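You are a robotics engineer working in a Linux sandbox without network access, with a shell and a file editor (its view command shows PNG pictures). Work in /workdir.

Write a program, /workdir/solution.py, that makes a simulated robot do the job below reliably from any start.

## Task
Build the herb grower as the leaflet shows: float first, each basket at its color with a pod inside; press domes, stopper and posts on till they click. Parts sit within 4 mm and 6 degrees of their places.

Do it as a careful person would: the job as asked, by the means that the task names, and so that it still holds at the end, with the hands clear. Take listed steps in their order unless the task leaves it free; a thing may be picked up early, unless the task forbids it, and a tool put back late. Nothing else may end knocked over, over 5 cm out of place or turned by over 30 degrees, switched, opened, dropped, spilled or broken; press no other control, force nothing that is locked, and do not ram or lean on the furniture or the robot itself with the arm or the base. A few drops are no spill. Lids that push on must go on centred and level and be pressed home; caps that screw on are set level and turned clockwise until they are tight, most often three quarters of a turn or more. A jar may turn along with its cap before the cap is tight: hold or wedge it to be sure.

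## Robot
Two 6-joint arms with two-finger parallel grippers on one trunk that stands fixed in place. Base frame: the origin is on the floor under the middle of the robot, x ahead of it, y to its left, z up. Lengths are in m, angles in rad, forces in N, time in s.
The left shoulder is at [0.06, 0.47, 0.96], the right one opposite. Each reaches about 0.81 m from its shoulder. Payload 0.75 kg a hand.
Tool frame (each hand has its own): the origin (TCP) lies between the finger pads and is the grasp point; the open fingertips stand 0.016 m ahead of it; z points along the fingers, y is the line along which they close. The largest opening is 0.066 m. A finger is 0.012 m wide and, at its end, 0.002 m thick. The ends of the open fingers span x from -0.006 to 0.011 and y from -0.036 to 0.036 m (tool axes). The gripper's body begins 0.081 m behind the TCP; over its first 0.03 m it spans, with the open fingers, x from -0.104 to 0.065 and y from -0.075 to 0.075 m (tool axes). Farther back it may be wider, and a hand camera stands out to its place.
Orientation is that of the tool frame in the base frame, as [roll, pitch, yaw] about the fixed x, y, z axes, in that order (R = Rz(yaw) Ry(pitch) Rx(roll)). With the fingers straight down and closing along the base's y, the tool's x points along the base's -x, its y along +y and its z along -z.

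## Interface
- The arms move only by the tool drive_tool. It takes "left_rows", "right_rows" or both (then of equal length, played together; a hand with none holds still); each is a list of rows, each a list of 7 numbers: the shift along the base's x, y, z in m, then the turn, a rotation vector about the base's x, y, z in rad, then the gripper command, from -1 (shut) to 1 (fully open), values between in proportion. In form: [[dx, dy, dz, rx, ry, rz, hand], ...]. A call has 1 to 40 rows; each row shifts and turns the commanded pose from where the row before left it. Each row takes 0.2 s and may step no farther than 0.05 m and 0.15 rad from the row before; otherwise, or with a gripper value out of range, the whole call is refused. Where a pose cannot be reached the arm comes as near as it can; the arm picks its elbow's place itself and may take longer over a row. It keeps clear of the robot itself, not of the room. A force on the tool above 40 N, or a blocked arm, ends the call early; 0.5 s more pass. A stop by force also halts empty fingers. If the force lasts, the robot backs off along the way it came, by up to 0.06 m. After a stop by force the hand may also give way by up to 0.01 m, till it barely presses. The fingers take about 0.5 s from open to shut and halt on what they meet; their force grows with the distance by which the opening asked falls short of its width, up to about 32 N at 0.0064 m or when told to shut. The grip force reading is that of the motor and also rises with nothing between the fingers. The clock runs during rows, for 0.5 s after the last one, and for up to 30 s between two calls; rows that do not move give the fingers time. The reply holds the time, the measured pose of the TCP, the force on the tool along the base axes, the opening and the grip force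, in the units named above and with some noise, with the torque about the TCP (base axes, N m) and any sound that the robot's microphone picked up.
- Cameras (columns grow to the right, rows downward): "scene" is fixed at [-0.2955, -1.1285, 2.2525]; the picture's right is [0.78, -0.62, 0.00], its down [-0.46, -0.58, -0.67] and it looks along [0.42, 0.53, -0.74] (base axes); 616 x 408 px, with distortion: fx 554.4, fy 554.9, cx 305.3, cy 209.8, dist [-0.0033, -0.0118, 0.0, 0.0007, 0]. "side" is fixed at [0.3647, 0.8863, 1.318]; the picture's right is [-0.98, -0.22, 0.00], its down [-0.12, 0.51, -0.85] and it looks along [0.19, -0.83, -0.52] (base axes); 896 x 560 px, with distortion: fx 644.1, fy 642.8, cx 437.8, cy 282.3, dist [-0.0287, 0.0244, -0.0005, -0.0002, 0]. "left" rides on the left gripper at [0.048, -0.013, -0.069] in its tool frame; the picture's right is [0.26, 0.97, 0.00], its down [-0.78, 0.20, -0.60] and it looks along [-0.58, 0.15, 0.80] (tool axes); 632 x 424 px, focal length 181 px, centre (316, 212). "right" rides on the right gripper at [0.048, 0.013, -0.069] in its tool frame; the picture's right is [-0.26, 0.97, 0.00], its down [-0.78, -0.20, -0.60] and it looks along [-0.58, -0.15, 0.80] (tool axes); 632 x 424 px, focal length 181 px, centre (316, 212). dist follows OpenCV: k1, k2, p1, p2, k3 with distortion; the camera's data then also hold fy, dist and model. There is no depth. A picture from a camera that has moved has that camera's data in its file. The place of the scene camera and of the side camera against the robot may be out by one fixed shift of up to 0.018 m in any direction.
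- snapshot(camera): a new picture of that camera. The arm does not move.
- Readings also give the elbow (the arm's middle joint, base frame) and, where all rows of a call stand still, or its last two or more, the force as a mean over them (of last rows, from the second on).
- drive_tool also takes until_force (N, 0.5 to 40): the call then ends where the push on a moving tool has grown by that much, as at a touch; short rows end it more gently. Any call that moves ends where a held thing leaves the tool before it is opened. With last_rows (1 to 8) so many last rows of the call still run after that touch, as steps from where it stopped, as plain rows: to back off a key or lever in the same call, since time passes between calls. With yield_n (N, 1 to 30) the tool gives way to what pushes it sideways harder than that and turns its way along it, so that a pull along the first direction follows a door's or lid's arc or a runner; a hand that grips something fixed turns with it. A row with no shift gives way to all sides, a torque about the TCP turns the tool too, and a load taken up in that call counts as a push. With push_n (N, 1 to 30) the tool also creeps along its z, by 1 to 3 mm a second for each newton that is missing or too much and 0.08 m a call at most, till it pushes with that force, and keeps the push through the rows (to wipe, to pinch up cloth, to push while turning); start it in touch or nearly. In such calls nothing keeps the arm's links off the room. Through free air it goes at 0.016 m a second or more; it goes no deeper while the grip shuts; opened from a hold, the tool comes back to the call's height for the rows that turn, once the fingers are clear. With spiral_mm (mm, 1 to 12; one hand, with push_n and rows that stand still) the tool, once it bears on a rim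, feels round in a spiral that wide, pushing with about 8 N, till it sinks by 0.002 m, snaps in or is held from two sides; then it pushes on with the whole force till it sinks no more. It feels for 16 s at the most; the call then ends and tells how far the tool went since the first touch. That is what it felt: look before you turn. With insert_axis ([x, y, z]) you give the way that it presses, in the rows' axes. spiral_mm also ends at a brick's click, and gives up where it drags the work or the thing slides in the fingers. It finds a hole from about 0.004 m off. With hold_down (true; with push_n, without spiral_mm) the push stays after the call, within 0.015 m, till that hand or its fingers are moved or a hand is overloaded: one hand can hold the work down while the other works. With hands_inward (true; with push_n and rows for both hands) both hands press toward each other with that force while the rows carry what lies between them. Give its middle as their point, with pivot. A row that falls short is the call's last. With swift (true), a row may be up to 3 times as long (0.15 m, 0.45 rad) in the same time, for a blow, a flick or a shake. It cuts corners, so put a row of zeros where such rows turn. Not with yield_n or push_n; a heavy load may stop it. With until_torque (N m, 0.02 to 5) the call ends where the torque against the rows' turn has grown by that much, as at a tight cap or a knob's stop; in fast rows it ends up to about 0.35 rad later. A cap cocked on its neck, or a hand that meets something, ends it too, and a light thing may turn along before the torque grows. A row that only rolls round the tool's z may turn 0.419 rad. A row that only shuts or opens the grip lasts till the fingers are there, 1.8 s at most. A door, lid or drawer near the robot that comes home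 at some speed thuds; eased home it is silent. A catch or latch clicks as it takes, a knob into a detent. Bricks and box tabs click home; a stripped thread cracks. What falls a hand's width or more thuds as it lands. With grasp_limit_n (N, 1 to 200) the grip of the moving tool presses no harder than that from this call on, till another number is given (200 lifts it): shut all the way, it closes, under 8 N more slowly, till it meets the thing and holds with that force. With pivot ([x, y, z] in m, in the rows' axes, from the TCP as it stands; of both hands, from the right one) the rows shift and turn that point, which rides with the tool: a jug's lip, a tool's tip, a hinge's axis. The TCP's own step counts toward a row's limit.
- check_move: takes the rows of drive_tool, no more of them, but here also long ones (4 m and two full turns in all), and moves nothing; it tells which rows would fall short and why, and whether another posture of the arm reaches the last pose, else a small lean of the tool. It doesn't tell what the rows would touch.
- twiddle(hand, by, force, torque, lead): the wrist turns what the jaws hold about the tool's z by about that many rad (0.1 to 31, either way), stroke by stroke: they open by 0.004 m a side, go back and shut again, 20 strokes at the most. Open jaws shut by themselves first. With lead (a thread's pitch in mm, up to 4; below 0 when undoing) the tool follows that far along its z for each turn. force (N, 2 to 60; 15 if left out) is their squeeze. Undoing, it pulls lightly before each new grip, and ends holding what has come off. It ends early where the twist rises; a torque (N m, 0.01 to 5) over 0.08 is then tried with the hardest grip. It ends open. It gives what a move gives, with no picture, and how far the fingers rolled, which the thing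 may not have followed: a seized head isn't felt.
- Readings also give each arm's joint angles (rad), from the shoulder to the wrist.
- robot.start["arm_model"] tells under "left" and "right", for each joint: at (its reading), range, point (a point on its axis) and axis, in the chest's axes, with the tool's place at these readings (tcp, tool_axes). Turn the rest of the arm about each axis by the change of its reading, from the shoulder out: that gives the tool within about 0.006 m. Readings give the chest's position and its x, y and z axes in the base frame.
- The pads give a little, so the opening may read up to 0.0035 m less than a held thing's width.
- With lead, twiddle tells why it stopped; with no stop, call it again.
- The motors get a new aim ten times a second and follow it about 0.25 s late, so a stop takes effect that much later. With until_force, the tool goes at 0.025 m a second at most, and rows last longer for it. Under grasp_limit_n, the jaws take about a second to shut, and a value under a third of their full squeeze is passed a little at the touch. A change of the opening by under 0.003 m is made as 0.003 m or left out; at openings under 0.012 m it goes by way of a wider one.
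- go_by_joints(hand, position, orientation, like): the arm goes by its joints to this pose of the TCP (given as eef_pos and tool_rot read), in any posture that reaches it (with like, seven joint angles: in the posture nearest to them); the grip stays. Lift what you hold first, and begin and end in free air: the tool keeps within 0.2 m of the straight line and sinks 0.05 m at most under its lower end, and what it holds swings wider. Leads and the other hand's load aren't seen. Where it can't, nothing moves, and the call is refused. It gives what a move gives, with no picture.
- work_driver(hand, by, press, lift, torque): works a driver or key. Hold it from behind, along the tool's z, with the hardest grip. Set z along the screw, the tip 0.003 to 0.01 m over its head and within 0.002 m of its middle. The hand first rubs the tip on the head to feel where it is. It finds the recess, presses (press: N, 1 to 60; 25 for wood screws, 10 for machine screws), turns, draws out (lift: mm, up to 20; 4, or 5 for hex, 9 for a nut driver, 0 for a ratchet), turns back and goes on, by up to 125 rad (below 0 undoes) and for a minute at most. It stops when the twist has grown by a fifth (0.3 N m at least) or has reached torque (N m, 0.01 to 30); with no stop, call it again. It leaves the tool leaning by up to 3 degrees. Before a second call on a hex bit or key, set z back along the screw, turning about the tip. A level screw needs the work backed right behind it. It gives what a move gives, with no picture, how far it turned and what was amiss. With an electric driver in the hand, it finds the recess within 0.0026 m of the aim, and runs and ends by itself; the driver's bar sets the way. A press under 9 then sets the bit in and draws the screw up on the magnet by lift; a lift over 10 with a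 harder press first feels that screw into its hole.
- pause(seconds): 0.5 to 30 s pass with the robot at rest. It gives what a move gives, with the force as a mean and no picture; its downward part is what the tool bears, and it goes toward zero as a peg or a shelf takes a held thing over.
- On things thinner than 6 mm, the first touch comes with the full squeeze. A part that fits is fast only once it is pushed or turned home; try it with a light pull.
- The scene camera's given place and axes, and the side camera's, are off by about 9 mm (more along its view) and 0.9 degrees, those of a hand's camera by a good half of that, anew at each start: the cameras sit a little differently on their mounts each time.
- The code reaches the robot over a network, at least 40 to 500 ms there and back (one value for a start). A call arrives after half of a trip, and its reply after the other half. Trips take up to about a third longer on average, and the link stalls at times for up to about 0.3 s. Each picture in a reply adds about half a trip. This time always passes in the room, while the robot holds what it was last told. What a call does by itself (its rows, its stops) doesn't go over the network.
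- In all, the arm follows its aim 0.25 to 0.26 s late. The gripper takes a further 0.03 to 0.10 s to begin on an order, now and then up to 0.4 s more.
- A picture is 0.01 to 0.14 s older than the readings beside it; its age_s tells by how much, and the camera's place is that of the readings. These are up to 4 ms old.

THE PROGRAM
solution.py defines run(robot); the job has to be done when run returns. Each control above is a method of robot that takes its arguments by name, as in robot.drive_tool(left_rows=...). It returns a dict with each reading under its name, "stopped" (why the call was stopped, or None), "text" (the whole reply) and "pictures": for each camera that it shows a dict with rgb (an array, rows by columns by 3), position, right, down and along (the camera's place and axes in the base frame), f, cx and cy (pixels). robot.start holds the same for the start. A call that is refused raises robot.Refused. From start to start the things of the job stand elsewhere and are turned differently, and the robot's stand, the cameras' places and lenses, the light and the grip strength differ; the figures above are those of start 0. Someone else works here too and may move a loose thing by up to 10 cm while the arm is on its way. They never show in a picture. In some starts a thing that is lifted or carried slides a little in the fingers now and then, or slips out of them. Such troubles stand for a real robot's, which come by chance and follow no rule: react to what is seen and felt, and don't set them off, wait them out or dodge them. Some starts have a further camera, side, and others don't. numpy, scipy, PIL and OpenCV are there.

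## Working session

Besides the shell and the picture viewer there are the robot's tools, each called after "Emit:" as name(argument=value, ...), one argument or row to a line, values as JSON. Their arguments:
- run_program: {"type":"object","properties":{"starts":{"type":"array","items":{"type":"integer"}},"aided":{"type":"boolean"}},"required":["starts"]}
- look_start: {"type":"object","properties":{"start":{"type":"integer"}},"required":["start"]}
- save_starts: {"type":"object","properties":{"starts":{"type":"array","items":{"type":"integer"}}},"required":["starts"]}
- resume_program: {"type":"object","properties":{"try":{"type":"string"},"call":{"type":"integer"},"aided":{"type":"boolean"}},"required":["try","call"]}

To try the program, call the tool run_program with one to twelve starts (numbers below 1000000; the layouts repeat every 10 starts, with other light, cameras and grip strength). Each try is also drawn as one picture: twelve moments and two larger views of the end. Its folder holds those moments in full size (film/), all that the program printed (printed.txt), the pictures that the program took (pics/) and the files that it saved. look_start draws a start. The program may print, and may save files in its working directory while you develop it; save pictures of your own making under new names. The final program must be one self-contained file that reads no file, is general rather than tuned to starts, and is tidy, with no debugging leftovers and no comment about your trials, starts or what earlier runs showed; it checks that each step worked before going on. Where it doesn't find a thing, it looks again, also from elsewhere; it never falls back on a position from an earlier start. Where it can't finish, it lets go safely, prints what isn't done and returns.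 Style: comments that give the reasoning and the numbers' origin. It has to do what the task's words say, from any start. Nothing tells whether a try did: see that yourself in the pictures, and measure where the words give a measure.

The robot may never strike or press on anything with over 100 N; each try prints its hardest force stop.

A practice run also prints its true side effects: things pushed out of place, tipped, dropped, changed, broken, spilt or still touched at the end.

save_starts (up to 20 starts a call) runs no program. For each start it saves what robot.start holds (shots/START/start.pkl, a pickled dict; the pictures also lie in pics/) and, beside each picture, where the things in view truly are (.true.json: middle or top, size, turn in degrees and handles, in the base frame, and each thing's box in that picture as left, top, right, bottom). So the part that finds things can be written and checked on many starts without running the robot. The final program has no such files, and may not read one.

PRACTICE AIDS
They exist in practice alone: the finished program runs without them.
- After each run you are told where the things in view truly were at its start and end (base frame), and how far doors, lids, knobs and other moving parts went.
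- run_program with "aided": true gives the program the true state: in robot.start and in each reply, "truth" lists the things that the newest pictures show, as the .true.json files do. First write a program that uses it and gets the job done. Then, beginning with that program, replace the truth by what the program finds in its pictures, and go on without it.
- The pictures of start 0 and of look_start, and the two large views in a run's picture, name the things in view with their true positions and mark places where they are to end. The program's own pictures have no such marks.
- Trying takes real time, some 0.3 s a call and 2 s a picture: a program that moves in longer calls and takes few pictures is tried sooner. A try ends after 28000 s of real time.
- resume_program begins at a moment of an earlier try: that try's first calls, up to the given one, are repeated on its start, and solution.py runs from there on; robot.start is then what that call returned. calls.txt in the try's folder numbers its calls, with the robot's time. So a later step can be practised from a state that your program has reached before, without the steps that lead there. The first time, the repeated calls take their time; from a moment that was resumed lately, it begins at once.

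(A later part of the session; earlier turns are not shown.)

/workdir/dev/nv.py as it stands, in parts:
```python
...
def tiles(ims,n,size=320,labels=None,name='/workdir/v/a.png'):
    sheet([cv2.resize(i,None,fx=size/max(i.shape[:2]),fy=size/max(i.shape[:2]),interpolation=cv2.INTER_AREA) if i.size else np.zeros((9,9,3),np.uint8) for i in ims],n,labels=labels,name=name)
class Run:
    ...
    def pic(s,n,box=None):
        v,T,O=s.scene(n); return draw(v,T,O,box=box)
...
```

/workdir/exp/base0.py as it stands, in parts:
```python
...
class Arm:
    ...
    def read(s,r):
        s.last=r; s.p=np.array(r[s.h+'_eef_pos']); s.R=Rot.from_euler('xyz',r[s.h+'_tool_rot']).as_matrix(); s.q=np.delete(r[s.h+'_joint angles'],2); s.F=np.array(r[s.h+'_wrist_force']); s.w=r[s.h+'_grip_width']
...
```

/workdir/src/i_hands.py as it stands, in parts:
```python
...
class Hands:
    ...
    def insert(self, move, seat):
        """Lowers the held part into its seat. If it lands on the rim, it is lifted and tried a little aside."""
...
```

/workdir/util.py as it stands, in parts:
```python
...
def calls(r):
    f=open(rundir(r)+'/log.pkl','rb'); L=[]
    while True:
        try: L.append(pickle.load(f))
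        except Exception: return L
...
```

View /workdir/v/a.png

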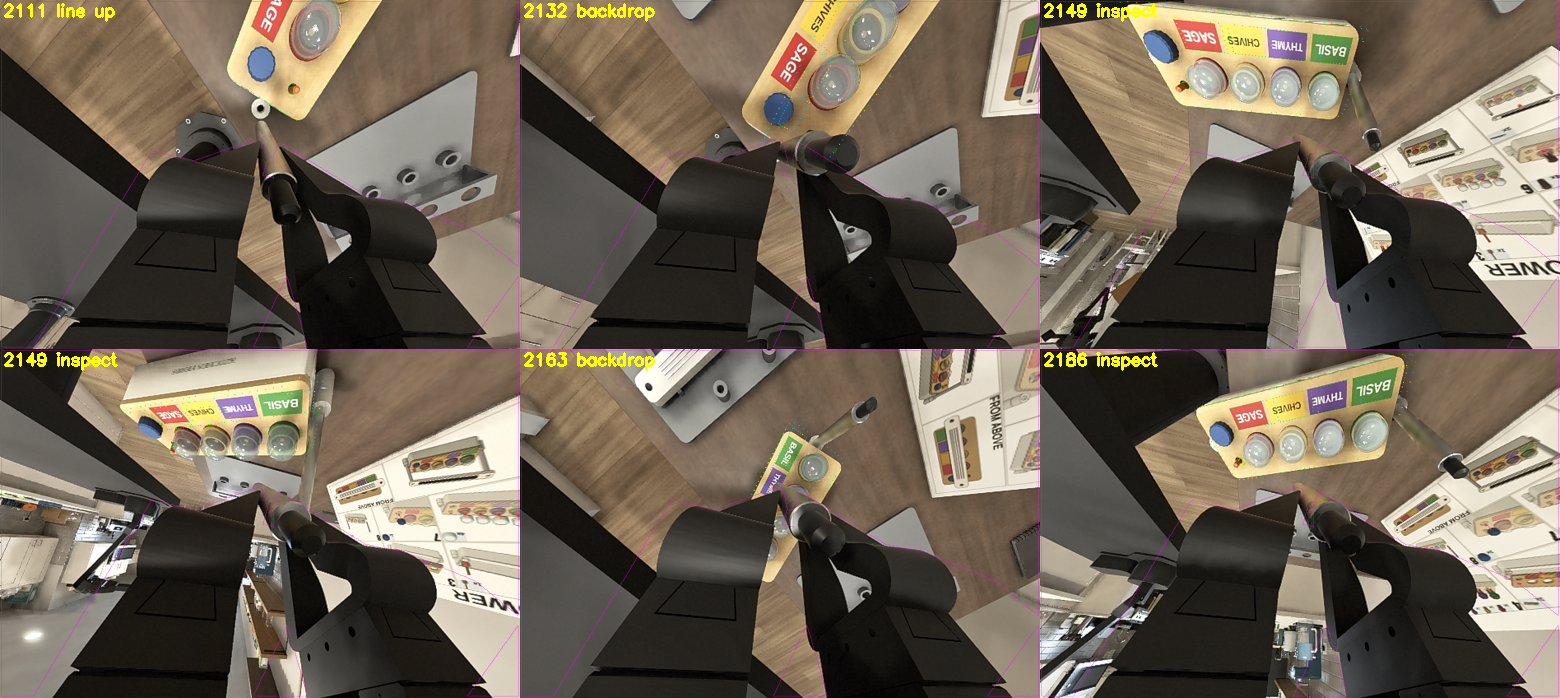

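```bash
cd /workdir && cat src/f_room.py; sed -n 140,202p src/c_shape.py
```

```text
# ---------------------------------------------------------------- moving among things

TABLE = 0.74                # the worktop's nominal height; it is measured again after the survey
HEADINGS = np.arange(-180, 180, 15) * DEG


def hand_spheres(opening, side):
    """The hand as spheres in the tool frame (rows of x, y, z and radius), from its outline in pictures."""
    rows = []
    for z in (15, 12, 8, 3, -3, -10, -19, -30, -44, -61):
        radius = np.interp(z, (-72, -40, 16), (12, 9.5, 1))
        back, front = np.interp(z, (-40, 16), (-23, -1.5)), np.interp(z, (-40, 16), (28, 6.5))
        rows += [(x, y * (opening / MM / 2 + radius), z, radius)
                 for x in np.linspace(back + radius, front - radius, 3) for y in (1, -1)]
    rows += [(x, y * (opening / MM / 2 + 24), z, 13) for x in (-4, 12) for y in (1, -1) for z in (-49, -66)]
    rows += [(x, y, -85, 14) for x in (-10, 13) for y in range(-63, 64, 21)]            # the fingers' rail
    rows += [(52, -13 * side, -80, 18), (35, -13 * side, -100, 20)]                     # camera
    rows += [(x, y, -115, 24) for x in (-102, -80, -50) for y in (-8, 8)]               # bracket
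    rows += [(-15, 0, z, 32) for z in (-120, -150, -180, -205)]                         # motor and wrist
    return np.array(rows) * MM


class Room:
    """What stands on the table, and the ways round it."""

    def __init__(self):
        self.table = TABLE
        self.things = []
        self.work = []          # the trough and what is mounted on it
        self.stands = []        # the seats that can hold a post upright

    def move_work(self, before, after):
        for thing in self.work:
            thing.pose = after @ inverse(before) @ thing.pose

    def distance(self, points, without=(), table=True):
        """Distances from points to the nearest thing, good up to 5 cm."""
        flat = points.reshape(-1, 3)
        distance = flat[:, 2] - self.table if table else np.ones(len(flat))
        for thing in self.things:
            if thing not in without:
                near = norm(flat - thing.middle) < thing.shape.radius + 0.05
                if near.any():
                    distance[near] = np.minimum(distance[near], thing.distance(flat[near], 0.05))
        return distance.reshape(points.shape[:-1])

    def clearance(self, arm, q, opening, without=(), loaded=False, table=True):
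        """The least distance of the arm, and if loaded of what it holds, from all else."""
        T, joints, _ = arm.links(q)
        spheres = hand_spheres(opening, arm.side)
        if loaded and arm.held:
            spheres = np.vstack([spheres, np.c_[carry(arm.hold, arm.held.shape.skin), 0 * arm.held.shape.skin[:, 0]]])
        share = np.linspace(0, 1, 6)[:, None]
        forearm = joints[..., 2:3, :] * share + joints[..., 3:4, :] * (1 - share)
        points = np.concatenate([carry(T, spheres[:, :3]), forearm], -2)
        return (self.distance(points, [*without, arm.held], table) - np.r_[spheres[:, 3], [0.035] * 6]).min(-1)

    def way(self, arm, goal, opening):
        """Paths from where the arm is to joint angles: the shortest that keeps 15 mm from everything.
        Where it must, the hand rises, and draws in toward the shoulder to be able to."""
        def raised(q, height, inward):
            T = arm.fk(q)
            home = unit((arm.shoulder - T[:3, 3]) * [1, 1, 0])
            options = arm.ik(shifted(T, max(0, height - T[2, 3]) * UP + home * (inward + np.arange(0, 0.2, 0.01))[:, None]))
            return options[np.argmax(arm.slack(options) > 0)]

        ends = self.clearance(arm, np.array([arm.q, goal]), opening, loaded=True)
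        best, best_score = None, -np.inf
        for inward, height in itertools.product((0, 0.06, 0.14), self.table + np.arange(0, 0.38, 0.04)):
            up, down = raised(arm.q, height, inward), raised(goal, height, inward)
            paths = [arm.line(arm.fk(up)), arm.swing(down, up), arm.line(arm.fk(goal), arm.fk(down))]
            q = np.vstack(paths)
            if arm.slack(q).min() < min(0, arm.slack(arm.q)) - 0.03 or np.abs(np.diff(q, axis=0)).max() > 0.2:
                continue
            # Near its ends a way need not be freer than they are.
            tcp = arm.fk(q)[:, :3, 3]
            wanted = np.minimum(15 * MM, (ends - 1.5 * MM + 0.2 * norm(tcp[:, None] - tcp[[0, -1]])).min(1))
            spare = min(0, (self.clearance(arm, q, opening, loaded=True) - wanted).min())
            score = 100 * spare - norm(np.diff(tcp, axis=0)).sum()
            if score > best_score:
                best, best_score, best_spare = [path for path in paths if len(path) > 1] or paths[-1:], score, spare
            if spare == 0:
                break
        if best is None or best_spare < -6 * MM:
            raise Trouble(f"there is no free way for the {arm.name} arm")
        return best

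    def travel(self, arm, target):
        # Empty fingers take the opening last asked for as they set out.
        paths = self.way(arm, arm.ik(target), arm.opening if arm.held else (arm.grip + 1) / 2 * FULL_OPENING)
        stop = arm.follow(*paths, pace=0.03 if arm.held else 0.045)
        if stop:
            raise Trouble(f"the {arm.name} arm was stopped on its way ({stop})")

    def lookouts(self, arm, point, distance):
        """Tool poses that show a point in the clear top of the picture from about a distance."""
        heading, tilt, far = (a.ravel() for a in np.meshgrid(HEADINGS, np.arange(-15, 50, 15) * DEG, distance * np.array([1, 1.3])))
        R = tool_axes(heading, tilt)
        sight = R @ arm.stated_mount[:3, :3] @ unit(np.array([0, -0.62, 1]))
        T = pose(point - far[:, None] * sight - R @ arm.stated_mount[:3, 3], R)
        keep = arm.slack(arm.ik(T)) > 0.03
        keep[keep] = self.clearance(arm, arm.ik(T[keep]), arm.opening, loaded=True) > 0.025
        return T[keep], sight[keep], far[keep]

    def in_sight(self, arm, T, thing):
        """The points of a thing's edges that a picture from a tool pose would show."""
        others = [other.at(T @ arm.hold) if other is arm.held else other for other in self.things]
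        return arm.imagine(T).edges(thing, others)[0]

    def look_at(self, arm, thing, distance, earlier=()):
        """A picture that shows much of a thing, from a side that the earlier pictures did not show."""
        T, sight, far = self.lookouts(arm, thing.middle, distance)
        if not len(T):
            raise Trouble(f"the {arm.name} hand cannot look at the {thing.name}")
        score = -0.12 * np.abs(arm.ik(T) - arm.q).max(-1) - 3 * far - 0.3 * norm(sight[:, :2])
        if earlier:
            score += np.min([norm(sight - unit(thing.middle - view.eye)) + 0.15 * norm(T[:, :3, 0] - view.tool[:3, 0])
                             for view in earlier], axis=0)
        best = np.argsort(-score)[:30 if thing.shape.round else 90]
        shown = np.array([len(self.in_sight(arm, T[k], thing)) for k in best])
        self.travel(arm, T[best[np.argmax(score[best] + (1 if thing.shape.round else 3) * shown / (shown.max() + 1))]])
        return arm.look()
            for tilt in range(-40, 41, 5) for R in [tool_axes(0, tilt * DEG)]]


class Shape:
    """A part's solids and the lines printed on it. Its origin is the middle of its foot. rests lists
    the ways it may be found: by how many degrees it leans, and how high its support usually is."""

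    def __init__(self, *solids, marks=(), hidden=(), clear=False, weight=0.1, rests=((0, 0),), grasps=(), pushes=(), squeeze=32):
        self.solids, self.clear, self.weight = solids + tuple(hidden), clear, weight
        self.grasps, self.pushes, self.squeeze = list(grasps), list(pushes), squeeze
        self.shown, self.rests = solids, [(lean * DEG, height * MM) for lean, height in rests]
        self.round = len(solids) == 1 and isinstance(solids[0], Turned)
        self.lines = np.vstack([solid.lines for solid in solids] + list(marks))
        corners = np.vstack([solid.box for solid in self.solids]) * MM
        self.box = np.array([corners.min(0), corners.max(0)])
        self.middle, self.height = self.box.mean(0), self.box[1, 2]
        self.radius = norm(self.box[1] - self.middle)
        # Points all over it, some 8 mm apart, to tell what it would touch.
        points = np.vstack([self.lines[:, :3]] + [solid.limbs(np.array([*eye, 0]))[:, :3]
                                                   for solid in solids for eye in ((1, 0), (0, 1))])
        self.skin = points[np.unique(np.round(points / (8 * MM)), axis=0, return_index=True)[1]]

    def distance(self, points):
        return np.min([solid.distance(points) for solid in self.solids], axis=0)

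    def edges(self, eye):
        return np.vstack([self.lines] + [solid.limbs(eye) for solid in self.shown])

    def resting(self, spot, lean=0.0, yaw=0.0):
        """Its pose with its middle over a spot of a level surface, leaning toward the yaw."""
        R = turn(2, yaw) @ turn(1, lean)
        lowest = (self.lines[:, :3] @ turn(1, lean)[2]).min() if lean else 0
        return pose(spot - R @ self.middle * [1, 1, 0] - lowest * UP, R)


class Thing:
    def __init__(self, name, shape, paints=(), T=None):
        self.name, self.shape, self.paints, self.pose = name, shape, paints, T
        self.views = []         # close pictures of it where it is now
        self.clicked, self.presses = False, 0
        self.askew = False      # it may sit otherwise than believed, so it has to be set down and taken anew
        self.rested = False     # it has been set down on a level place
        self.doubts = 0         # how often a close look found it less clearly than usual

    def seen_by(self, arm):
        """The two arms disagree by a few millimetres, so each measures for itself what it handles."""
        return len(self.views) > 1 and self.views[0].arm is arm

    def at(self, T):
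        return Thing(self.name, self.shape, self.paints, T)

    @property
    def middle(self):
        return place(self.pose, self.shape.middle)

    def distance(self, points, beyond=0.02):
        """Signed distances of points from the thing; for those farther off, just a bound."""
        local = (points - self.pose[:3, 3]) @ self.pose[:3, :3]
        distance = np.maximum(self.shape.box[0] - local, local - self.shape.box[1]).max(-1)
        near = distance < beyond
        if near.any():
            distance[near] = self.shape.distance(local[near])
        return distance
```

```bash
cd /workdir/dev && cat > x4.py <<'E'
import re,glob,sys,numpy as np
sys.path.insert(0,'/workdir'); import util
num=lambda s:[float(x) for x in re.findall(r'-?\d+\.?\d*',s)]
tot=0; ok=[]
for d in sorted(glob.glob('/workdir/runs/01[25678]_start*')):
    L=open(d+'/out.txt').read().split('\n'); post=False; cur=None; C=None
    for i,l in enumerate(L):
        if '=====' in l: post=l.endswith('post')
        if not post: continue
        w=l.split()
        if len(w)>1 and w[1]=='above': cur=dict(low=[],press=[],snap=False,tilt=float(w[-1]))
        if cur is None: continue
        if len(w)>1 and w[1]=='lower': cur['low'].append(float(w[3]))
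        if len(w)>1 and w[1]=='press': v=num(l); cur['press'].append((round(np.hypot(v[2],v[3]),1),v[4]))
        if 'snap' in l: cur['snap']=True
        if len(w)>1 and w[1]=='short':
            v=num(l); lat=np.hypot(v[2],v[3]); tot+=1; went=v[1]<10 and lat<=6 or cur['snap']
            if not went:
                C=C or util.calls(d); t=v[0]
                ds=[(kw,r) for n,kw,r in C if n=='drive_tool' and t-1<r['time_s']<t+3.5]
                h='left' if 'left_rows' in ds[0][0] else 'right'
                print(d[-12:],int(t),'tilt',int(cur['tilt']),'low',[int(x) for x in cur['low']],'press',cur['press'],'short',round(v[1]),'lat',round(lat,1),'| rise',round((ds[-1][1][h+'_eef_pos'][2]-ds[0][1][h+'_eef_pos'][2])*1000),'want',round(max(5,29-v[4])),'Fz',ds[-1][1][h+'_wrist_force'][2], '|',[x.split(' ',1)[1][:44] for x in L[i+1:i+9] if 'in hand post' in x or 'confirm deck' in x or 'TROUBLE' in x][:2])
            else: ok.append((cur['low'][-1],v[1],lat,cur['snap']))
            cur=None
ok=np.array(ok); print(tot,len(ok),'snap',ok[:,3].mean(),'last low pct',np.percentile(ok[:,0],[5,25,50,75,95,100]),'lat',np.percentile(ok[:,2],[50,75,90,95,100]))
E
python x4.py | cut -c1-260
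```

```text
/012_start70 2626 tilt 17 low [15, 16] press [] short 16 lat 3.3 | rise 12 want 13 Fz -5.0 | ['in hand post 0 0.9 0.3 first 0.9 0.3 [ 0.3 -', 'confirm deck 0.87 1 [0.3 0.5 0.1] [-0.  -0. ']
/015_start90 2248 tilt 18 low [14, 14, 14] press [] short 15 lat 1.8 | rise 23 want 14 Fz 1.4 | ['in hand post 24 0.77 0.3 first 0.62 0.3 [ 0.', 'confirm deck 0.89 1 [-0.1 -0.7 -0.4] [ 0.   ']
/015_start90 2258 tilt 23 low [15, 15, 15] press [] short 15 lat 3.4 | rise 13 want 14 Fz -7.3 | ['in hand post 27 0.73 0.3 first 0.67 0.3 [2.3', 'confirm deck hidden']
016_start202 502 tilt 39 low [14, 13, 12] press [] short 13 lat 2.2 | rise 21 want 16 Fz -3.2 | ['in hand post 2 2.17 0.89 -0.28 [0.  0.9 0. ]', 'confirm deck 0.9 1 [ 0.1 -0.  -0.2] [-0.  0.']
016_start204 307 tilt 29 low [14, 11, 10] press [] short 11 lat 2.1 | rise 18 want 18 Fz -7.2 | ['in hand post 2 2.27 0.94 1.09 [-0.   0.9  0.', 'confirm deck hidden']
016_start204 323 tilt 30 low [13, 10, 10] press [] short 10 lat 2.7 | rise 19 want 19 Fz -7.5 | ['in hand post 2 1.93 0.89 2.07 [-0.   1.9  0.', 'confirm deck 0.9 1 [ 0.2  0.4 -0.1] [ 0.   0']
016_start206 787 tilt 44 low [13, 9, 9] press [(np.float64(2.0), -5.5), (np.float64(6.6), -8.3), (np.float64(8.9), -24.6)] short -14 lat 7.7 | rise 28 want 44 Fz -17.0 | ['in hand post 2 0.71 0.51 -0.66 [  0.5 -12.1 ', 'confirm deck hidden']
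016_start206 815 tilt 33 low [11, 4, -3, -6] press [(np.float64(8.3), -14.0)] short -21 lat 8.6 | rise 49 want 50 Fz -7.2 | ['in hand post 2 0.81 0.43 -2.14 [-0.5  0.8  0', 'confirm deck hidden']
016_start206 842 tilt 46 low [11, 3, -3, -6] press [(np.float64(10.2), -19.7)] short -27 lat 10.8 | rise 56 want 56 Fz -5.9 | ['in hand post 2 0.85 0.49 -3.93 [ 0.7 -2.4 -0', 'confirm deck hidden']
016_start206 866 tilt 42 low [9, 4, -3, -5] press [(np.float64(9.5), -16.1)] short -22 lat 10.4 | rise 51 want 51 Fz -6.4 | ['in hand post 2 0.67 0.43 2.2 [-0.1  4.1  0.2', 'confirm deck hidden']
016_start206 892 tilt 49 low [12, 4, -4, -6] press [(np.float64(10.3), -17.8)] short -22 lat 10.2 | rise 51 want 51 Fz -7.6 | ['in hand post 2 0.79 0.52 -1.87 [  0.7 -11.7 ', 'confirm deck 0.18 1 [-1.3  0.7 -0.2] [-0.  -']
016_start206 941 tilt 30 low [22, 22] press [] short 23 lat 3.3 | rise 7 want 6 Fz -6.9 | ['in hand post 2 1.09 0.58 -4.11 [-0.3 -0.8  0', 'confirm deck 0.92 1 [ 0.2 -0.9  1. ] [ 0.  0']
016_start206 958 tilt 44 low [17, 16] press [] short 16 lat 1.6 | rise 12 want 13 Fz -7.7 | ['in hand post 2 0.91 0.52 -1.64 [-0.5  6.1  0', 'confirm deck 0.74 1 [-1.3 -1.9  0.7] [0.  0.']
016_start206 986 tilt 51 low [11, 6, -1, -3] press [(np.float64(8.4), -16.3)] short -20 lat 9.9 | rise 49 want 49 Fz -7.2 | ['in hand post 2 1.05 0.5 -0.44 [-0.3  9.1  0.', 'confirm deck 0.77 1 [-0.  -1.1  0.3] [ 0.   ']
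016_start206 1008 tilt 54 low [11, 3, -1, -5] press [(np.float64(8.5), -17.0)] short -23 lat 8.4 | rise 52 want 51 Fz -7.5 | ['in hand post 2 0.9 0.44 0.31 [ 0.1 -0.3  0. ', 'confirm deck 0.8 1 [-2.2  1.  -0.7] [0.  0. ']
016_start206 1034 tilt 45 low [11, 5, -2, -6] press [(np.float64(10.2), -14.3)] short -21 lat 10.7 | rise 49 want 50 Fz -7.5 | ['in hand post 2 0.91 0.48 3.76 [-0.1  0.3  0.', 'confirm deck 0.55 1 [-4.2 -3.7  1.5] [ 0.   ']
016_start206 1116 tilt 44 low [10, 3, -3, -6] press [(np.float64(8.9), -14.4)] short -21 lat 8.8 | rise 49 want 50 Fz -7.0 | ['in hand post 2 0.69 0.41 0.92 [-0.1  3.3  0.', 'confirm deck 0.84 1 [-1.1  0.4 -0.4] [ 0.   ']
016_start206 1141 tilt 48 low [11, 4, -2, -5] press [(np.float64(10.2), -15.6)] short -22 lat 9.8 | rise 50 want 50 Fz -6.8 | ['in hand post 2 0.89 0.49 1.13 [-0.4  5.1  0.', 'confirm deck 0.88 1 [ 0.9 -1.5  1.2] [ 0.   ']
016_start206 1163 tilt 50 low [11, 3, -3, -6] press [(np.float64(9.6), -18.1)] short -25 lat 9.8 | rise 54 want 54 Fz -6.8 | ['in hand post 2 0.82 0.5 -2.76 [-0.1 12.   0.', 'confirm deck 0.85 1 [-1.8  0.2 -0.6] [0.  0.']
016_start206 1188 tilt 57 low [11, 4, -4, -6] press [(np.float64(9.0), -18.9)] short -26 lat 9.4 | rise 55 want 55 Fz -7.3 | ['in hand post 2 0.85 0.5 18.97 [ 0.3  0.9 -0.', 'confirm deck 0.85 1 [-0.3  0.   0.1] [ 0.  0']
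016_start206 1211 tilt 46 low [12, 4, -4, -6] press [(np.float64(8.6), -16.9)] short -24 lat 8.4 | rise 53 want 53 Fz -7.3 | ['in hand post 2 1.03 0.51 0.39 [-0.4  0.8  0.', 'confirm deck 0.68 1 [-2.2 -3.6  1. ] [0.  0.']
016_start206 1233 tilt 46 low [12, 3, -4, -5] press [(np.float64(9.6), -15.4)] short -21 lat 9.8 | rise 50 want 50 Fz -7.8 | ['in hand post 2 0.88 0.51 -4.2 [-0.4  2.8  0.', 'confirm deck 0.51 1 [-2.5 -2.3  1.1] [0.  0.']
016_start206 1256 tilt 48 low [12, 4, -2, -6] press [(np.float64(10.8), -17.9)] short -25 lat 11.5 | rise 54 want 54 Fz -7.5 | ['TROUBLE the post does not go in', 'in hand post 1 0.69 0.41 1.82 [ 0.2  1.2 -0.']
016_start208 262 tilt 33 low [13, 11, 10] press [] short 11 lat 2.9 | rise 4 want 18 Fz -13.6 | ['in hand post 2 2.33 0.94 -0.82 [-0.3 -2.7  0', 'confirm deck hidden']
017_start304 2133 tilt 32 low [17, 17] press [] short 17 lat 1.9 | rise 12 want 12 Fz -7.5 | ['in hand post 2 2.04 0.87 0.31 [ 0.1  1.4 -0.', 'confirm deck hidden']
017_start305 1994 tilt 7 low [17, 17] press [] short 17 lat 2.1 | rise 11 want 12 Fz -7.4 | ['in hand post 2 1.77 0.82 -0.74 [-0.5  0.8  0', 'confirm deck 0.82 1 [-0.   0.1  0.3] [-0.   ']
018_start320 2018 tilt 18 low [11, 10, 10] press [(np.float64(0.7), -0.1), (np.float64(1.8), -0.3), (np.float64(1.7), -0.4)] short 10 lat 0.4 | rise 12 want 19 Fz -7.3 | ['in hand post 2 2.11 0.83 -0.76 [-0.2  0.7 -0', 'confirm deck 0.9 1 [0.7 0.7 0.1] [0. 0. 
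018_start323 2788 tilt 45 low [12, 9, 8] press [(np.float64(2.1), -4.7), (np.float64(3.1), -5.8), (np.float64(20.1), -44.0)] short -35 lat 19.9 | rise 62 want 64 Fz -6.6 | ['TROUBLE the post has slipped out', 'confirm deck 0.95 1 [ 1.  -0.5  0.2] [0. 0. ']
018_start324 2125 tilt 9 low [13, 9, 9] press [(np.float64(0.6), -2.3), (np.float64(4.1), -4.5), (np.float64(7.4), -12.2)] short -3 lat 6.7 | rise 18 want 32 Fz -17.9 | ['in hand post 2 1.06 0.65 -1.1 [ -2.4 -10.1  ', 'confirm deck 0.38 1 [-2.   2.  -0.3] [-0.
138 109 snap 0.6880733944954128 last low pct [ 2.378  4.11   6.58   9.1   10.646 11.88 ] lat [1.7464 2.7514 3.8668 4.3213 5.8   ]
```

```bash
cd /workdir/dev && cat > x5.py <<'E'
import re,glob,sys,numpy as np
num=lambda s:[float(x) for x in re.findall(r'-?\d+\.?\d*',s)]
R=[];D=[]
for d in sorted(glob.glob('/workdir/runs/01[5678]_start*')):
    if d.endswith('016_start206'): continue
    L=open(d+'/out.txt').read().split('\n'); post=False; cur=None; drv=None
    for i,l in enumerate(L):
        if '=====' in l: post=l.endswith('post')
        if not post: continue
        w=l.split()+['']*3
        if w[1]=='above': cur=dict(low=[],press=[],snap=False,tilt=float(l.split()[-1]))
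        if w[1]=='down': tilt=float(l.split()[-1])
        if w[1]=='shut' and float(w[4])<9: drv=dict(press=[],snap=False,tilt=tilt,d=d[-12:],t=w[0])
        c=cur or drv
        if c is None: continue
        if w[1]=='lower' and cur: cur['low'].append(float(w[3]))
        if w[1]=='press': v=num(l); c['press'].append((float(round(np.hypot(v[2],v[3]),1)),v[4]))
        if 'snap' in l: c['snap']=True
        if w[1]=='short' and cur: R.append(cur); cur=None
        if w[1]=='pushed' and drv: D.append(drv); drv=None
for lo,hi in((0,15),(15,28),(28,60)):
    S=[r for r in R if lo<=r['tilt']<hi and r['press']]
    print('tilt',lo,hi,len(S),'snap at',[sum(r['snap'] and len(r['press'])==k for r in S) for k in(1,2,3)],'none',sum(not r['snap'] for r in S))
    print('  drift before last press, snapped',sorted(r['press'][-2][0] for r in S if r['snap'] and len(r['press'])>1)[-8:],'not',sorted((r['press'][-2][0],r['press'][-1][0]) for r in S if not r['snap'] and len(r['press'])>1))
print('lowest',sorted(r['low'][-1] for r in R)[:8])
print('drive',len(D),'snap',sum(x['snap'] for x in D),'n',np.bincount([len(x['press']) for x in D if x['snap']]))
for x in D:
    if not x['snap'] or max(p[0] for p in x['press'])>4: print(x)
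E
python x5.py | cut -c1-330; awk '$1>=2330 && $1<=2480' ../runs/018_start323/out.txt | grep -v "inspect\|backdrop\|held$\|measure$" | cut -c1-130 | head -70
```

```text
tilt 0 15 48 snap at [1, 23, 14] none 10
  drift before last press, snapped [1.0, 1.0, 1.3, 1.3, 2.3, 2.4, 2.7, 2.9] not [(0.4, 0.8), (0.5, 0.3), (0.5, 2.1), (0.5, 4.1), (0.7, 1.5), (0.9, 2.0), (1.1, 0.9), (1.3, 2.3), (1.4, 1.7), (4.1, 7.4)]
tilt 15 28 9 snap at [0, 6, 1] none 2
  drift before last press, snapped [0.1, 0.1, 0.1, 0.2, 0.4, 0.4, 1.1] not [(1.4, 4.9), (1.8, 1.7)]
tilt 28 60 21 snap at [0, 4, 14] none 3
  drift before last press, snapped [1.8, 1.9, 1.9, 2.0, 2.0, 3.0, 3.2, 3.4] not [(0.4, 1.1), (1.8, 5.7), (3.1, 20.1)]
lowest [-7.35, 0.09, 0.86, 2.35, 2.42, 2.68, 2.75, 2.77]
drive 24 snap 22 n [ 0  0  8 12  2]
{'press': [(1.2, -0.8), (1.6, -1.4), (0.3, -1.5)], 'snap': False, 'tilt': 3.41, 'd': '/015_start86', 't': '2007'}
{'press': [(1.3, -0.5), (2.5, -0.9), (4.1, -4.2)], 'snap': True, 'tilt': 36.11, 'd': '/015_start87', 't': '2374'}
{'press': [(1.6, 0.1), (4.6, -5.0)], 'snap': True, 'tilt': 19.22, 'd': '016_start203', 't': '297'}
{'press': [(3.0, -1.0), (2.9, -5.5), (4.8, -10.6)], 'snap': True, 'tilt': 34.31, 'd': '016_start204', 't': '385'}
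{'press': [(0.6, -0.1), (2.7, -0.3), (4.9, -5.1)], 'snap': True, 'tilt': 19.25, 'd': '016_start205', 't': '509'}
{'press': [(1.9, -0.5), (3.8, -1.8), (4.9, -3.4), (7.0, -5.2)], 'snap': False, 'tilt': 38.57, 'd': '016_start208', 't': '317'}
{'press': [(1.9, 0.1), (2.6, -0.4), (6.5, -6.2)], 'snap': True, 'tilt': 39.6, 'd': '016_start208', 't': '366'}
{'press': [(0.8, -0.4), (1.8, -1.2), (4.5, -5.4)], 'snap': True, 'tilt': 32.15, 'd': '017_start301', 't': '2469'}
{'press': [(1.1, -2.0), (2.9, -3.3), (4.7, -6.9)], 'snap': True, 'tilt': 19.58, 'd': '018_start323', 't': '2841'}
2330 pushed stopper [-0.8 -0.   2.2 -1.9 -0.8  1.8]
2332 ===== post
2340 seated? post [ 0.4  0.4 -0.2] 0.0 [0. 0.]
2340 confirm large tray 0.84 1 [ 0.1  0.  -0.8] [0. 0. 0.]
2340 find post False 1.67 0.78 [474.1 368.6 743.7] [-1.  -0.1 57.3]
2340 pick post left 1.08
2352 confirm post 0.82 0.3 [-0.2 -0.2  0.1] [0.4 0.2 0.5]
2352   [238] hover
2357 down [-1.6  0.9 -0.5 -3.2 -2.3  0.8] tilt 9.09
2359 down [-0.8  1.1  0.1 -1.6 -4.5  1.9] tilt 9.09
2361 shut post 13.2 14.8 32.8 [-0.9  1.1  0.  -1.1 -2.6  1.8]
2363 in hand post 1 1.76 0.78 -4.43 [ 0.5 -0.6 -0.1] w 13.2
2363 picked post askew False False -1.6 0.78
2363 place post left True 1.02
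2376 in hand post 2 1.79 0.83 -2.87 [ 0.  -1.9 -0.1] w 13.2
2376 confirm deck 0.89 1 [ 1.4  0.6 -0.2] [0.  0.  0.1]
2376 confirm trough 0.8 1 [-0.1 -0.2 -0. ] [-0.  -0.   0.3]
2376   [241] line up
2380 above (0, 0) [-0.1 -0.6 24.1 -2.9  1.7 -2.3] tilt 8.22
2381 lower 12.0 12.0 [-0.6 -0.2 12.   0.   0.5 -3.6] [-5.6, 2.2, 3.3]
2383 lower 4.5 11.83 [  2.5  -1.2  11.8  -8.6 -21.9  -5.8] [13.9, -5.3, 12.5]
2384 lower 4.5 11.88 [  2.   -0.8  11.9  -5.4 -15.7   3. ] [-16.2, 6.4, 3.2]
2385 press 4.8 [ 0.9 -0.1 -0.3 -2.  -8.9  2.7] [12.4, -5.1, 15.8] 13.2
2387 press 9.6 [ 1.  -0.5 -0.3 -5.2 -8.7 -1.8] [-6.2, 3.7, 12.7] 13.2
2389 press 14.4 [-0.8  0.3 -5.3  2.8  7.5  1. ] [8.9, -3.2, 20.1] 13.5
2390 short 6.45 [ 0.8 -0.3  6.4 -3.2 -9.   5.9]
2402 confirm deck 0.95 1 [-0.3  0.2 -0.7] [0. 0. 0.]
2402 find post False 1.3 0.46 [599.4 257.3 777.2] [ 2.6  0.9 57.2]
2402 TROUBLE the post does not click
2414 find post False 1.35 0.58 [598.4 255.  777.8] [-0.3 -4.8 57.1]
2414 seated? post [ 0.1 -2.5  3.8] 4.81 [-0.9 -0.9]
2426 confirm deck 0.93 1 [-0.3 -0.  -0.6] [ 0.  0. -0.]
2426 find post False 1.27 0.45 [599.7 255.9 775.9] [-6.4 -3.7 56.8]
2426 TROUBLE the post does not click
2437 find post False 1.31 0.56 [598.6 258.1 775.7] [ 5.  -5.  56.9]
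2452 seated? post [0.3 0.4 0.6] 0.0 [0. 0.]
2452 confirm large tray 0.84 1 [-0.3  0.3 -0.7] [ 0.  0. -0.]
2452 find post False 1.42 0.49 [471.6 367.5 743. ] [-1.4 -6.7 56.9]
2452 find post True 1.92 0.85 [777.8 206.8 745.7] [-54.3  18.3  -0.1]
2471 find post False 1.1 0.41 [598.1 257.4 776.1] [ 4.4  1.4 57.1]
2471 find post True 1.97 0.87 [777.3 206.4 746.4] [-54.1  18.9  -0. ]
2471 pick post left 13.02
```

```bash
cd /workdir/dev && awk '$1>=2471 && $1<=2860' ../runs/018_start323/out.txt | grep -v "inspect\|backdrop\|held$\|measure$\|hover\|line up\|confirm deck\|down \[" | cut -c1-130 | head -70; python - <<'E'
from nv import *
r=Run('018_start323')
N=[n for n in r.N if 2395<=n['t']<=2440 and n['tag'] in('measure','inspect')]
tiles([r.pic(n,50) for n in N[:8]],4,390,[f"{n['t']:.0f} k{n['k']} {n['tag']}" for n in N[:8]])
E
```

```text
2471 find post False 1.1 0.41 [598.1 257.4 776.1] [ 4.4  1.4 57.1]
2471 find post True 1.97 0.87 [777.3 206.4 746.4] [-54.1  18.9  -0. ]
2471 pick post left 13.02
2481 confirm post 0.85 0.3 [-0.2  0.2 -0. ] [0.1 0.1 0.1]
2505 shut post 13.5 14.8 33.2 [-1.9  0.2 -3.8  0.4  8.6  1.3]
2507 in hand post 1 1.0 0.73 -2.97 [-0.3 -1.2 -0.4] w 13.2
2507 picked post askew False False -1.6 0.73
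2507 place post left False 8.28
2516 in hand post 1 1.2 0.8 -3.75 [-0.3 -1.  -0.5] w 13.2
2520 lower 3.0 5.09 [-0.1  0.8  5.1  2.6 -5.1 -4.2] [-6.9, 13.9, 8.7]
2521 lower -2.5 4.62 [  1.8  -3.    4.6  -6.1 -10.6  -3.5] [-7.9, 15.8, 8.1]
2526 confirm post 0.84 0.3 [-0.5 -2.7 -0.2] [ 0.  -0.9 -1. ]
2526   [258] set down
2534 find post False 1.19 0.5 [381.5  75.8 772.5] [ 6.6  4.7 56.7]
2534 find post True 1.92 0.85 [307.5 -29.9 749.2] [57.3 -0.4 -0.8]
2534 pick post right 8.21
2555 find post False 1.32 0.43 [384.1  76.1 773.5] [-6.6 -0.6 56.9]
2555 find post True 1.83 0.75 [307.  -30.6 746.2] [57.3 -0.4  0.2]
2555 pick post right 8.03
2562 confirm post 0.58 0.3 [ 0.6  0.8 -0. ] [ 0.   0.1 -0.5]
2571 shut post 13.2 14.8 32.8 [ 1.6  0.7 -1.1 -2.5 -3.1 -1.9]
2574 in hand post 1 1.62 0.63 4.67 [0.1 1.4 0.3] w 13.2
2574 picked post askew False False -1.6 0.63
2574 place post right False 6.42
2588 in hand post 1 1.54 0.69 1.46 [ 0.  -1.7 -0.5] w 13.2
2592 lower 3.0 2.45 [-0.4 -0.   2.5 -0.3  1.3  0.1] [4.2, 4.1, 2.8]
2593 lower -2.5 1.54 [ 0.2  0.2  1.5  2.3 -1.8 -0.1] [-4.2, -3.2, 8.6]
2599 confirm post 0.81 0.3 [ 0.  -0.5  0.2] [ 0.9  0.8 -0.8]
2599   [266] set down
2605 find post False 0 0 [ 551.  -182.9  751.1] [-39.9  41.1   1.2]
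2605 find post True 1.44 0.58 [ 564.1 -187.2  747.6] [-39.9  41.1   0.2]
2605 pick post left 8.86
2622 find post False 0 0 [ 564.1 -187.2  747.6] [-39.9  41.1   0.2]
2622 find post True 1.45 0.62 [ 559.1 -196.4  744.3] [-39.3  41.6   0.2]
2622 pick post left 11.58
2632 confirm post 0.6 0.3 [ 0.3  0.3 -0.1] [ 0.   0.  -0.1]
2668 TROUBLE the fingers did not close well on the post
2686 find post False 0 0 [ 559.3 -196.1  744.3] [-39.3  41.7   0.2]
2686 find post True 1.58 0.77 [ 547.3 -174.4  745.1] [-40.3  40.7   0.3]
2686 pick post left 10.25
2704 find post False 0 0 [ 547.3 -174.4  745.1] [-40.3  40.7   0.3]
2704 find post True 1.61 0.7 [ 553.5 -185.7  754.7] [-39.9  41.1  -1. ]
2704 pick post left 5.77
2713 confirm post 0.66 0.3 [ 0.8 -0.9  0.5] [-0.2 -0.2 -0.8]
2742 shut post 13.2 14.8 33.0 [-1.   2.  -4.2 13.5 -0.8 -5.3]
2745 in hand post 1 1.64 0.69 -1.62 [ 0.3 -0.1 -0.6] w 13.2
2745 picked post askew False False -1.6 0.69
2745 place post left True 3.88
2767 in hand post 2 1.68 0.81 -4.41 [ 0.7  1.  -0.9] w 13.2
2767 confirm trough hidden
2773 above (0, 0) [ 0.8  0.1 26.2 -0.7 -4.6  0.1] tilt 45.51
2775 lower 12.0 12.0 [-0.7  0.  12.   0.2 -3.8 -4.2] [1.2, -1.5, 3.4]
2776 lower 4.5 9.22 [ 0.6 -1.2  9.2  0.3 -5.5 -6.7] [-6.6, 2.5, 3.8]
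2778 lower 4.5 8.62 [ 0.5 -1.   8.6  1.5 -5.9 -3.9] [-2.1, 3.4, 5.7]
2779 press 4.8 [ -1.6   1.4  -4.7 -24.1  11.9  15.2] [-3.5, 4.6, 9.6] 13.2
2782 press 9.6 [ -3.1  -0.1  -5.8 -74.7  32.3  39.8] [-7.2, 7.4, 24.8] 13.2
2786    ! 1322 stopped in row 16 (left hand): the held thing left the tool; the commanded pose is now the measured one
2786 press 14.4 [ -19.4   -5.2  -44.  -132.1  126.4   82.9] [1.0, -1.3, 0.6] 0.0
2788 short -35.37 [ -18.9   -6.2  -35.5 -131.3  120.8   79.7]
2800 TROUBLE the post has slipped out
2811 find post False 1.58 0.86 [598.4 257.1 776.9] [ 4.1 -3.5 57. ]
2811 seated? post [-0.6  0.2  3.4] 5.43 [ 0.2 -1.4]
2823 find post False 1.64 0.82 [598.  256.5 777.1] [ 4.3 -3.1 57.1]
2823 seated? post [-0.7 -0.5  3.5] 5.25 [ 0.3 -1.3]
2829 confirm post 0.83 0.3 [ 0.4  0.1 -0.1] [0.  0.4 0.5]
2841 shut post 7.5 8.4 32.4 [ 0.6 -1.   0.4 -0.7 -6.8 -4.7]
2845 press 6 [-1.1 -0.  -2.   2.4 10.9  0.6] [-7.8, 3.7, 10.4] 7.5
2846 press 11 [-2.7  1.  -3.3  5.7 13.9  0.4] [9.3, -3.7, 13.9] 7.5
2848    ! 1351 heard: snap
2848 press 16 [-4.4  1.7 -6.9  6.7 24.3  2.8] [2.0, -0.2, 27.4] 7.5
```

View /workdir/v/a.png

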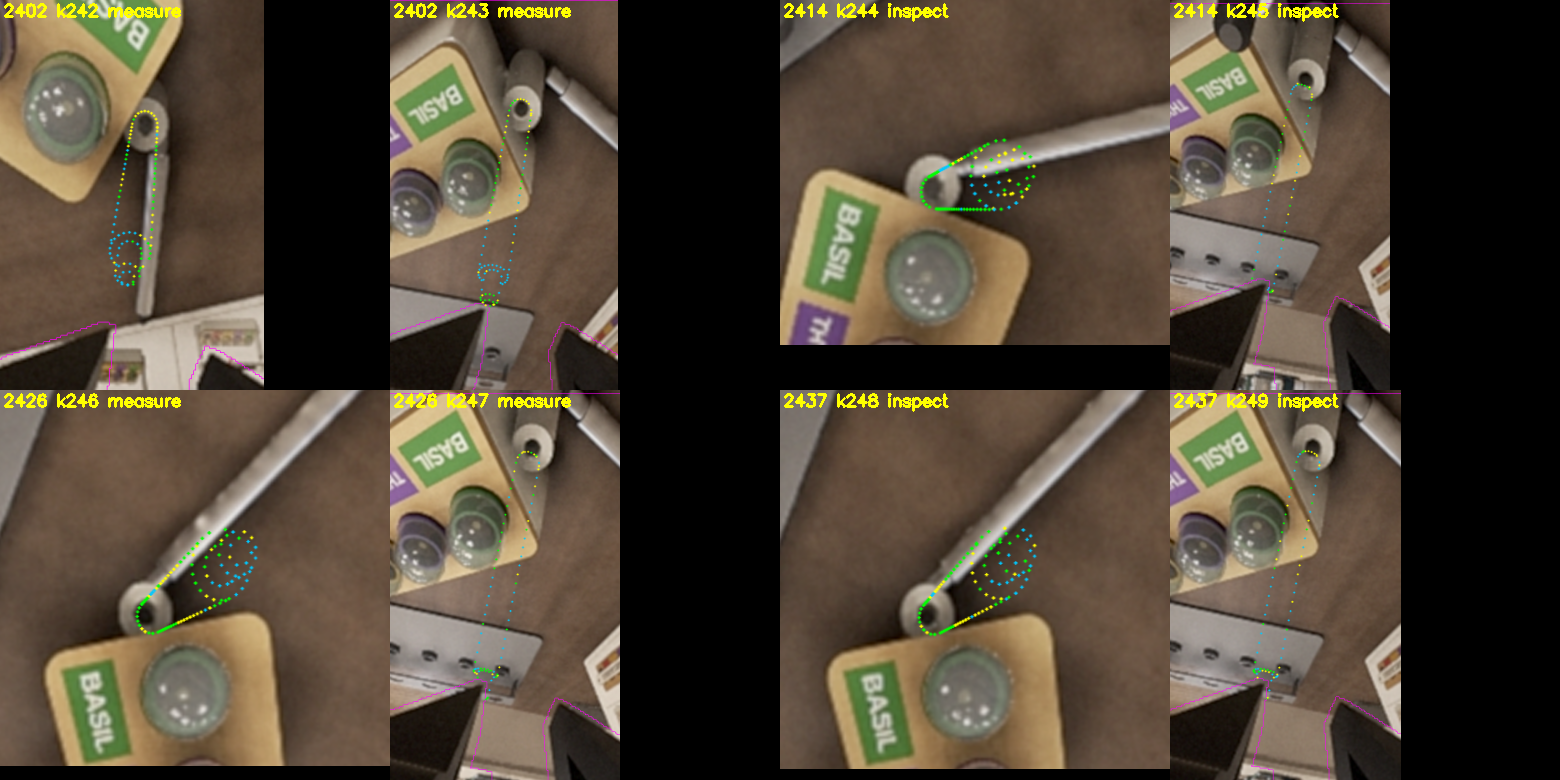

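```bash
cd /workdir/dev && cat > x6.py <<'E'
import re,glob,sys,numpy as np
num=lambda s:[float(x) for x in re.findall(r'-?\d+\.?\d*',s)]
R=[]
for d in sorted(glob.glob('/workdir/runs/01[678]_start*')):
    if d.endswith('016_start206'): continue
    L=open(d+'/out.txt').read().split('\n'); post=False; cur=None; first=False
    for i,l in enumerate(L):
        if '=====' in l: post=l.endswith('post')
        if not post: continue
        w=l.split()+['']*3
        if w[1]=='shut': first=True
        if 'in hand post 2' in l: h=num(l)
        if w[1]=='above': cur=dict(low=[],press=[],snap=False,tilt=float(l.split()[-1]),h=h,d=d[-11:],t=w[0],first=first); first=False
        if cur is None: continue
        if w[1]=='lower': cur['low'].append(float(w[3]))
        if w[1]=='press': v=num(l); cur['press'].append(v[4])
        if 'snap' in l: cur['snap']=True
        if w[1]=='short': R.append(cur); cur=None
A=np.array([[r['h'][4],r['h'][6],r['h'][5],r['low'][-1],r['snap'],r['tilt'],r['h'][2]] for r in R if r['first']])
np.set_printoptions(precision=1,suppress=True,linewidth=200)
print(len(A),'slide',np.sort(A[:,0])); print('swing',np.sort(A[:,1]))
for r in sorted(R,key=lambda r:-r['low'][-1])[:22]: print(r['d'],r['t'],r['first'],'tilt',int(r['tilt']),'score',r['h'][2],'slide',r['h'][4],'swing',r['h'][6],'low',r['low'],r['press'],r['snap'])
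print(np.corrcoef(A[:,0],A[:,1])[0,1])
E
python x6.py | cut -c1-400
```

```text
67 slide [-4.4 -2.9 -2.7 -2.1 -2.  -2.  -1.6 -1.6 -1.5 -1.3 -1.2 -1.2 -1.2 -1.1 -1.  -0.9 -0.8 -0.8 -0.8 -0.8 -0.8 -0.7 -0.7 -0.7 -0.5 -0.5 -0.4 -0.4 -0.4 -0.4 -0.4 -0.4 -0.3 -0.2 -0.2 -0.2 -0.2 -0.1 -0.1
 -0.1  0.   0.   0.   0.1  0.2  0.4  0.5  0.5  0.5  0.5  0.5  0.7  0.7  0.8  0.8  0.9  1.   1.1  1.6  1.7  2.   2.3  2.4  3.   3.7  4.2 19.2]
swing [-3.  -1.9 -1.9 -1.6 -1.2 -1.  -1.  -1.  -0.9 -0.9 -0.8 -0.8 -0.7 -0.6 -0.6 -0.6 -0.6 -0.5 -0.5 -0.4 -0.4 -0.4 -0.4 -0.3 -0.3 -0.3 -0.3 -0.3 -0.3 -0.3 -0.3 -0.2 -0.2 -0.2 -0.2 -0.2 -0.2 -0.2 -0.2
 -0.1 -0.1 -0.1  0.  -0.  -0.   0.  -0.  -0.  -0.   0.1  0.1  0.1  0.2  0.2  0.3  0.3  0.4  0.4  0.4  0.4  0.5  0.6  0.7  0.8  1.   1.5  2.8]
17_start305 1991 True tilt 7 score 1.63 slide -0.53 swing -3.0 low [17.45, 17.35] [] False
17_start304 2130 True tilt 32 score 1.73 slide 0.0 swing 2.8 low [17.2, 17.19] [] False
16_start202 498 True tilt 39 score 2.19 slide -0.23 swing -0.6 low [14.61, 13.17, 12.93] [] False
18_start323 2380 True tilt 8 score 1.79 slide -2.87 swing -1.9 low [12.0, 11.83, 11.88] [-0.3, -0.3, -5.3] False
18_start322 1740 True tilt 35 score 2.1 slide -0.06 swing -0.1 low [14.42, 11.48, 11.75] [-4.6, -5.4, -11.4] True
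18_start324 2056 True tilt 30 score 2.18 slide -0.2 swing -0.2 low [14.03, 11.78, 11.1] [-2.9, -5.1, -9.7] True
16_start204 302 True tilt 29 score 2.08 slide 0.78 swing 0.1 low [14.04, 11.17, 10.71] [] False
17_start301 2425 True tilt 29 score 2.15 slide -1.3 swing -0.8 low [13.85, 10.88, 10.69] [-4.5, -5.7, -6.6] False
18_start329 1800 True tilt 0 score 2.05 slide 1.67 swing 0.4 low [16.06, 14.49, 10.63, 10.65] [-1.2, -5.0] True
18_start328 1868 True tilt 34 score 2.32 slide 0.05 swing 0.0 low [13.95, 10.93, 10.64] [-4.9, -7.2, -12.6] True
16_start208 258 True tilt 33 score 2.36 slide -0.79 swing -1.0 low [13.51, 11.95, 10.58] [] False
16_start204 319 False tilt 30 score 2.27 slide 1.09 swing 0.9 low [13.54, 10.97, 10.47] [] False
18_start320 2009 True tilt 18 score 1.84 slide 3.68 swing -0.9 low [11.18, 10.36, 10.42] [-0.1, -0.3, -0.4] False
17_start300 1887 True tilt 20 score 1.88 slide -0.36 swing 0.6 low [14.63, 9.9, 9.77] [-0.8, -6.1] True
16_start205 575 True tilt 9 score 2.29 slide -0.35 swing -0.0 low [14.64, 10.12, 9.57] [-0.9, -1.6, -6.3] False
17_start319 2192 True tilt 0 score 2.31 slide -1.22 swing -0.6 low [14.07, 10.04, 9.56] [-1.1, -5.4] True
17_start302 1650 True tilt 35 score 1.74 slide -0.18 swing 0.4 low [14.29, 11.88, 9.47] [-2.1, -7.2] True
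18_start324 2114 True tilt 9 score 2.33 slide -0.43 swing 0.3 low [13.23, 9.78, 9.45] [-2.3, -4.5, -12.2] False
17_start304 2148 False tilt 31 score 2.04 slide 0.31 swing 1.4 low [14.98, 10.06, 9.39] [-2.9, -8.4] True
16_start204 456 True tilt 9 score 2.17 slide 1.03 swing 0.2 low [12.28, 9.71, 9.35] [-3.6, -6.0, -11.9] True
16_start204 336 False tilt 31 score 1.93 slide 2.07 swing 1.9 low [13.17, 10.01, 9.33] [] False
17_start309 1850 True tilt 0 score 2.25 slide -1.56 swing -0.3 low [13.54, 9.49, 9.22] [-1.4, -2.6, -4.8] False
-0.21154059635318676
```

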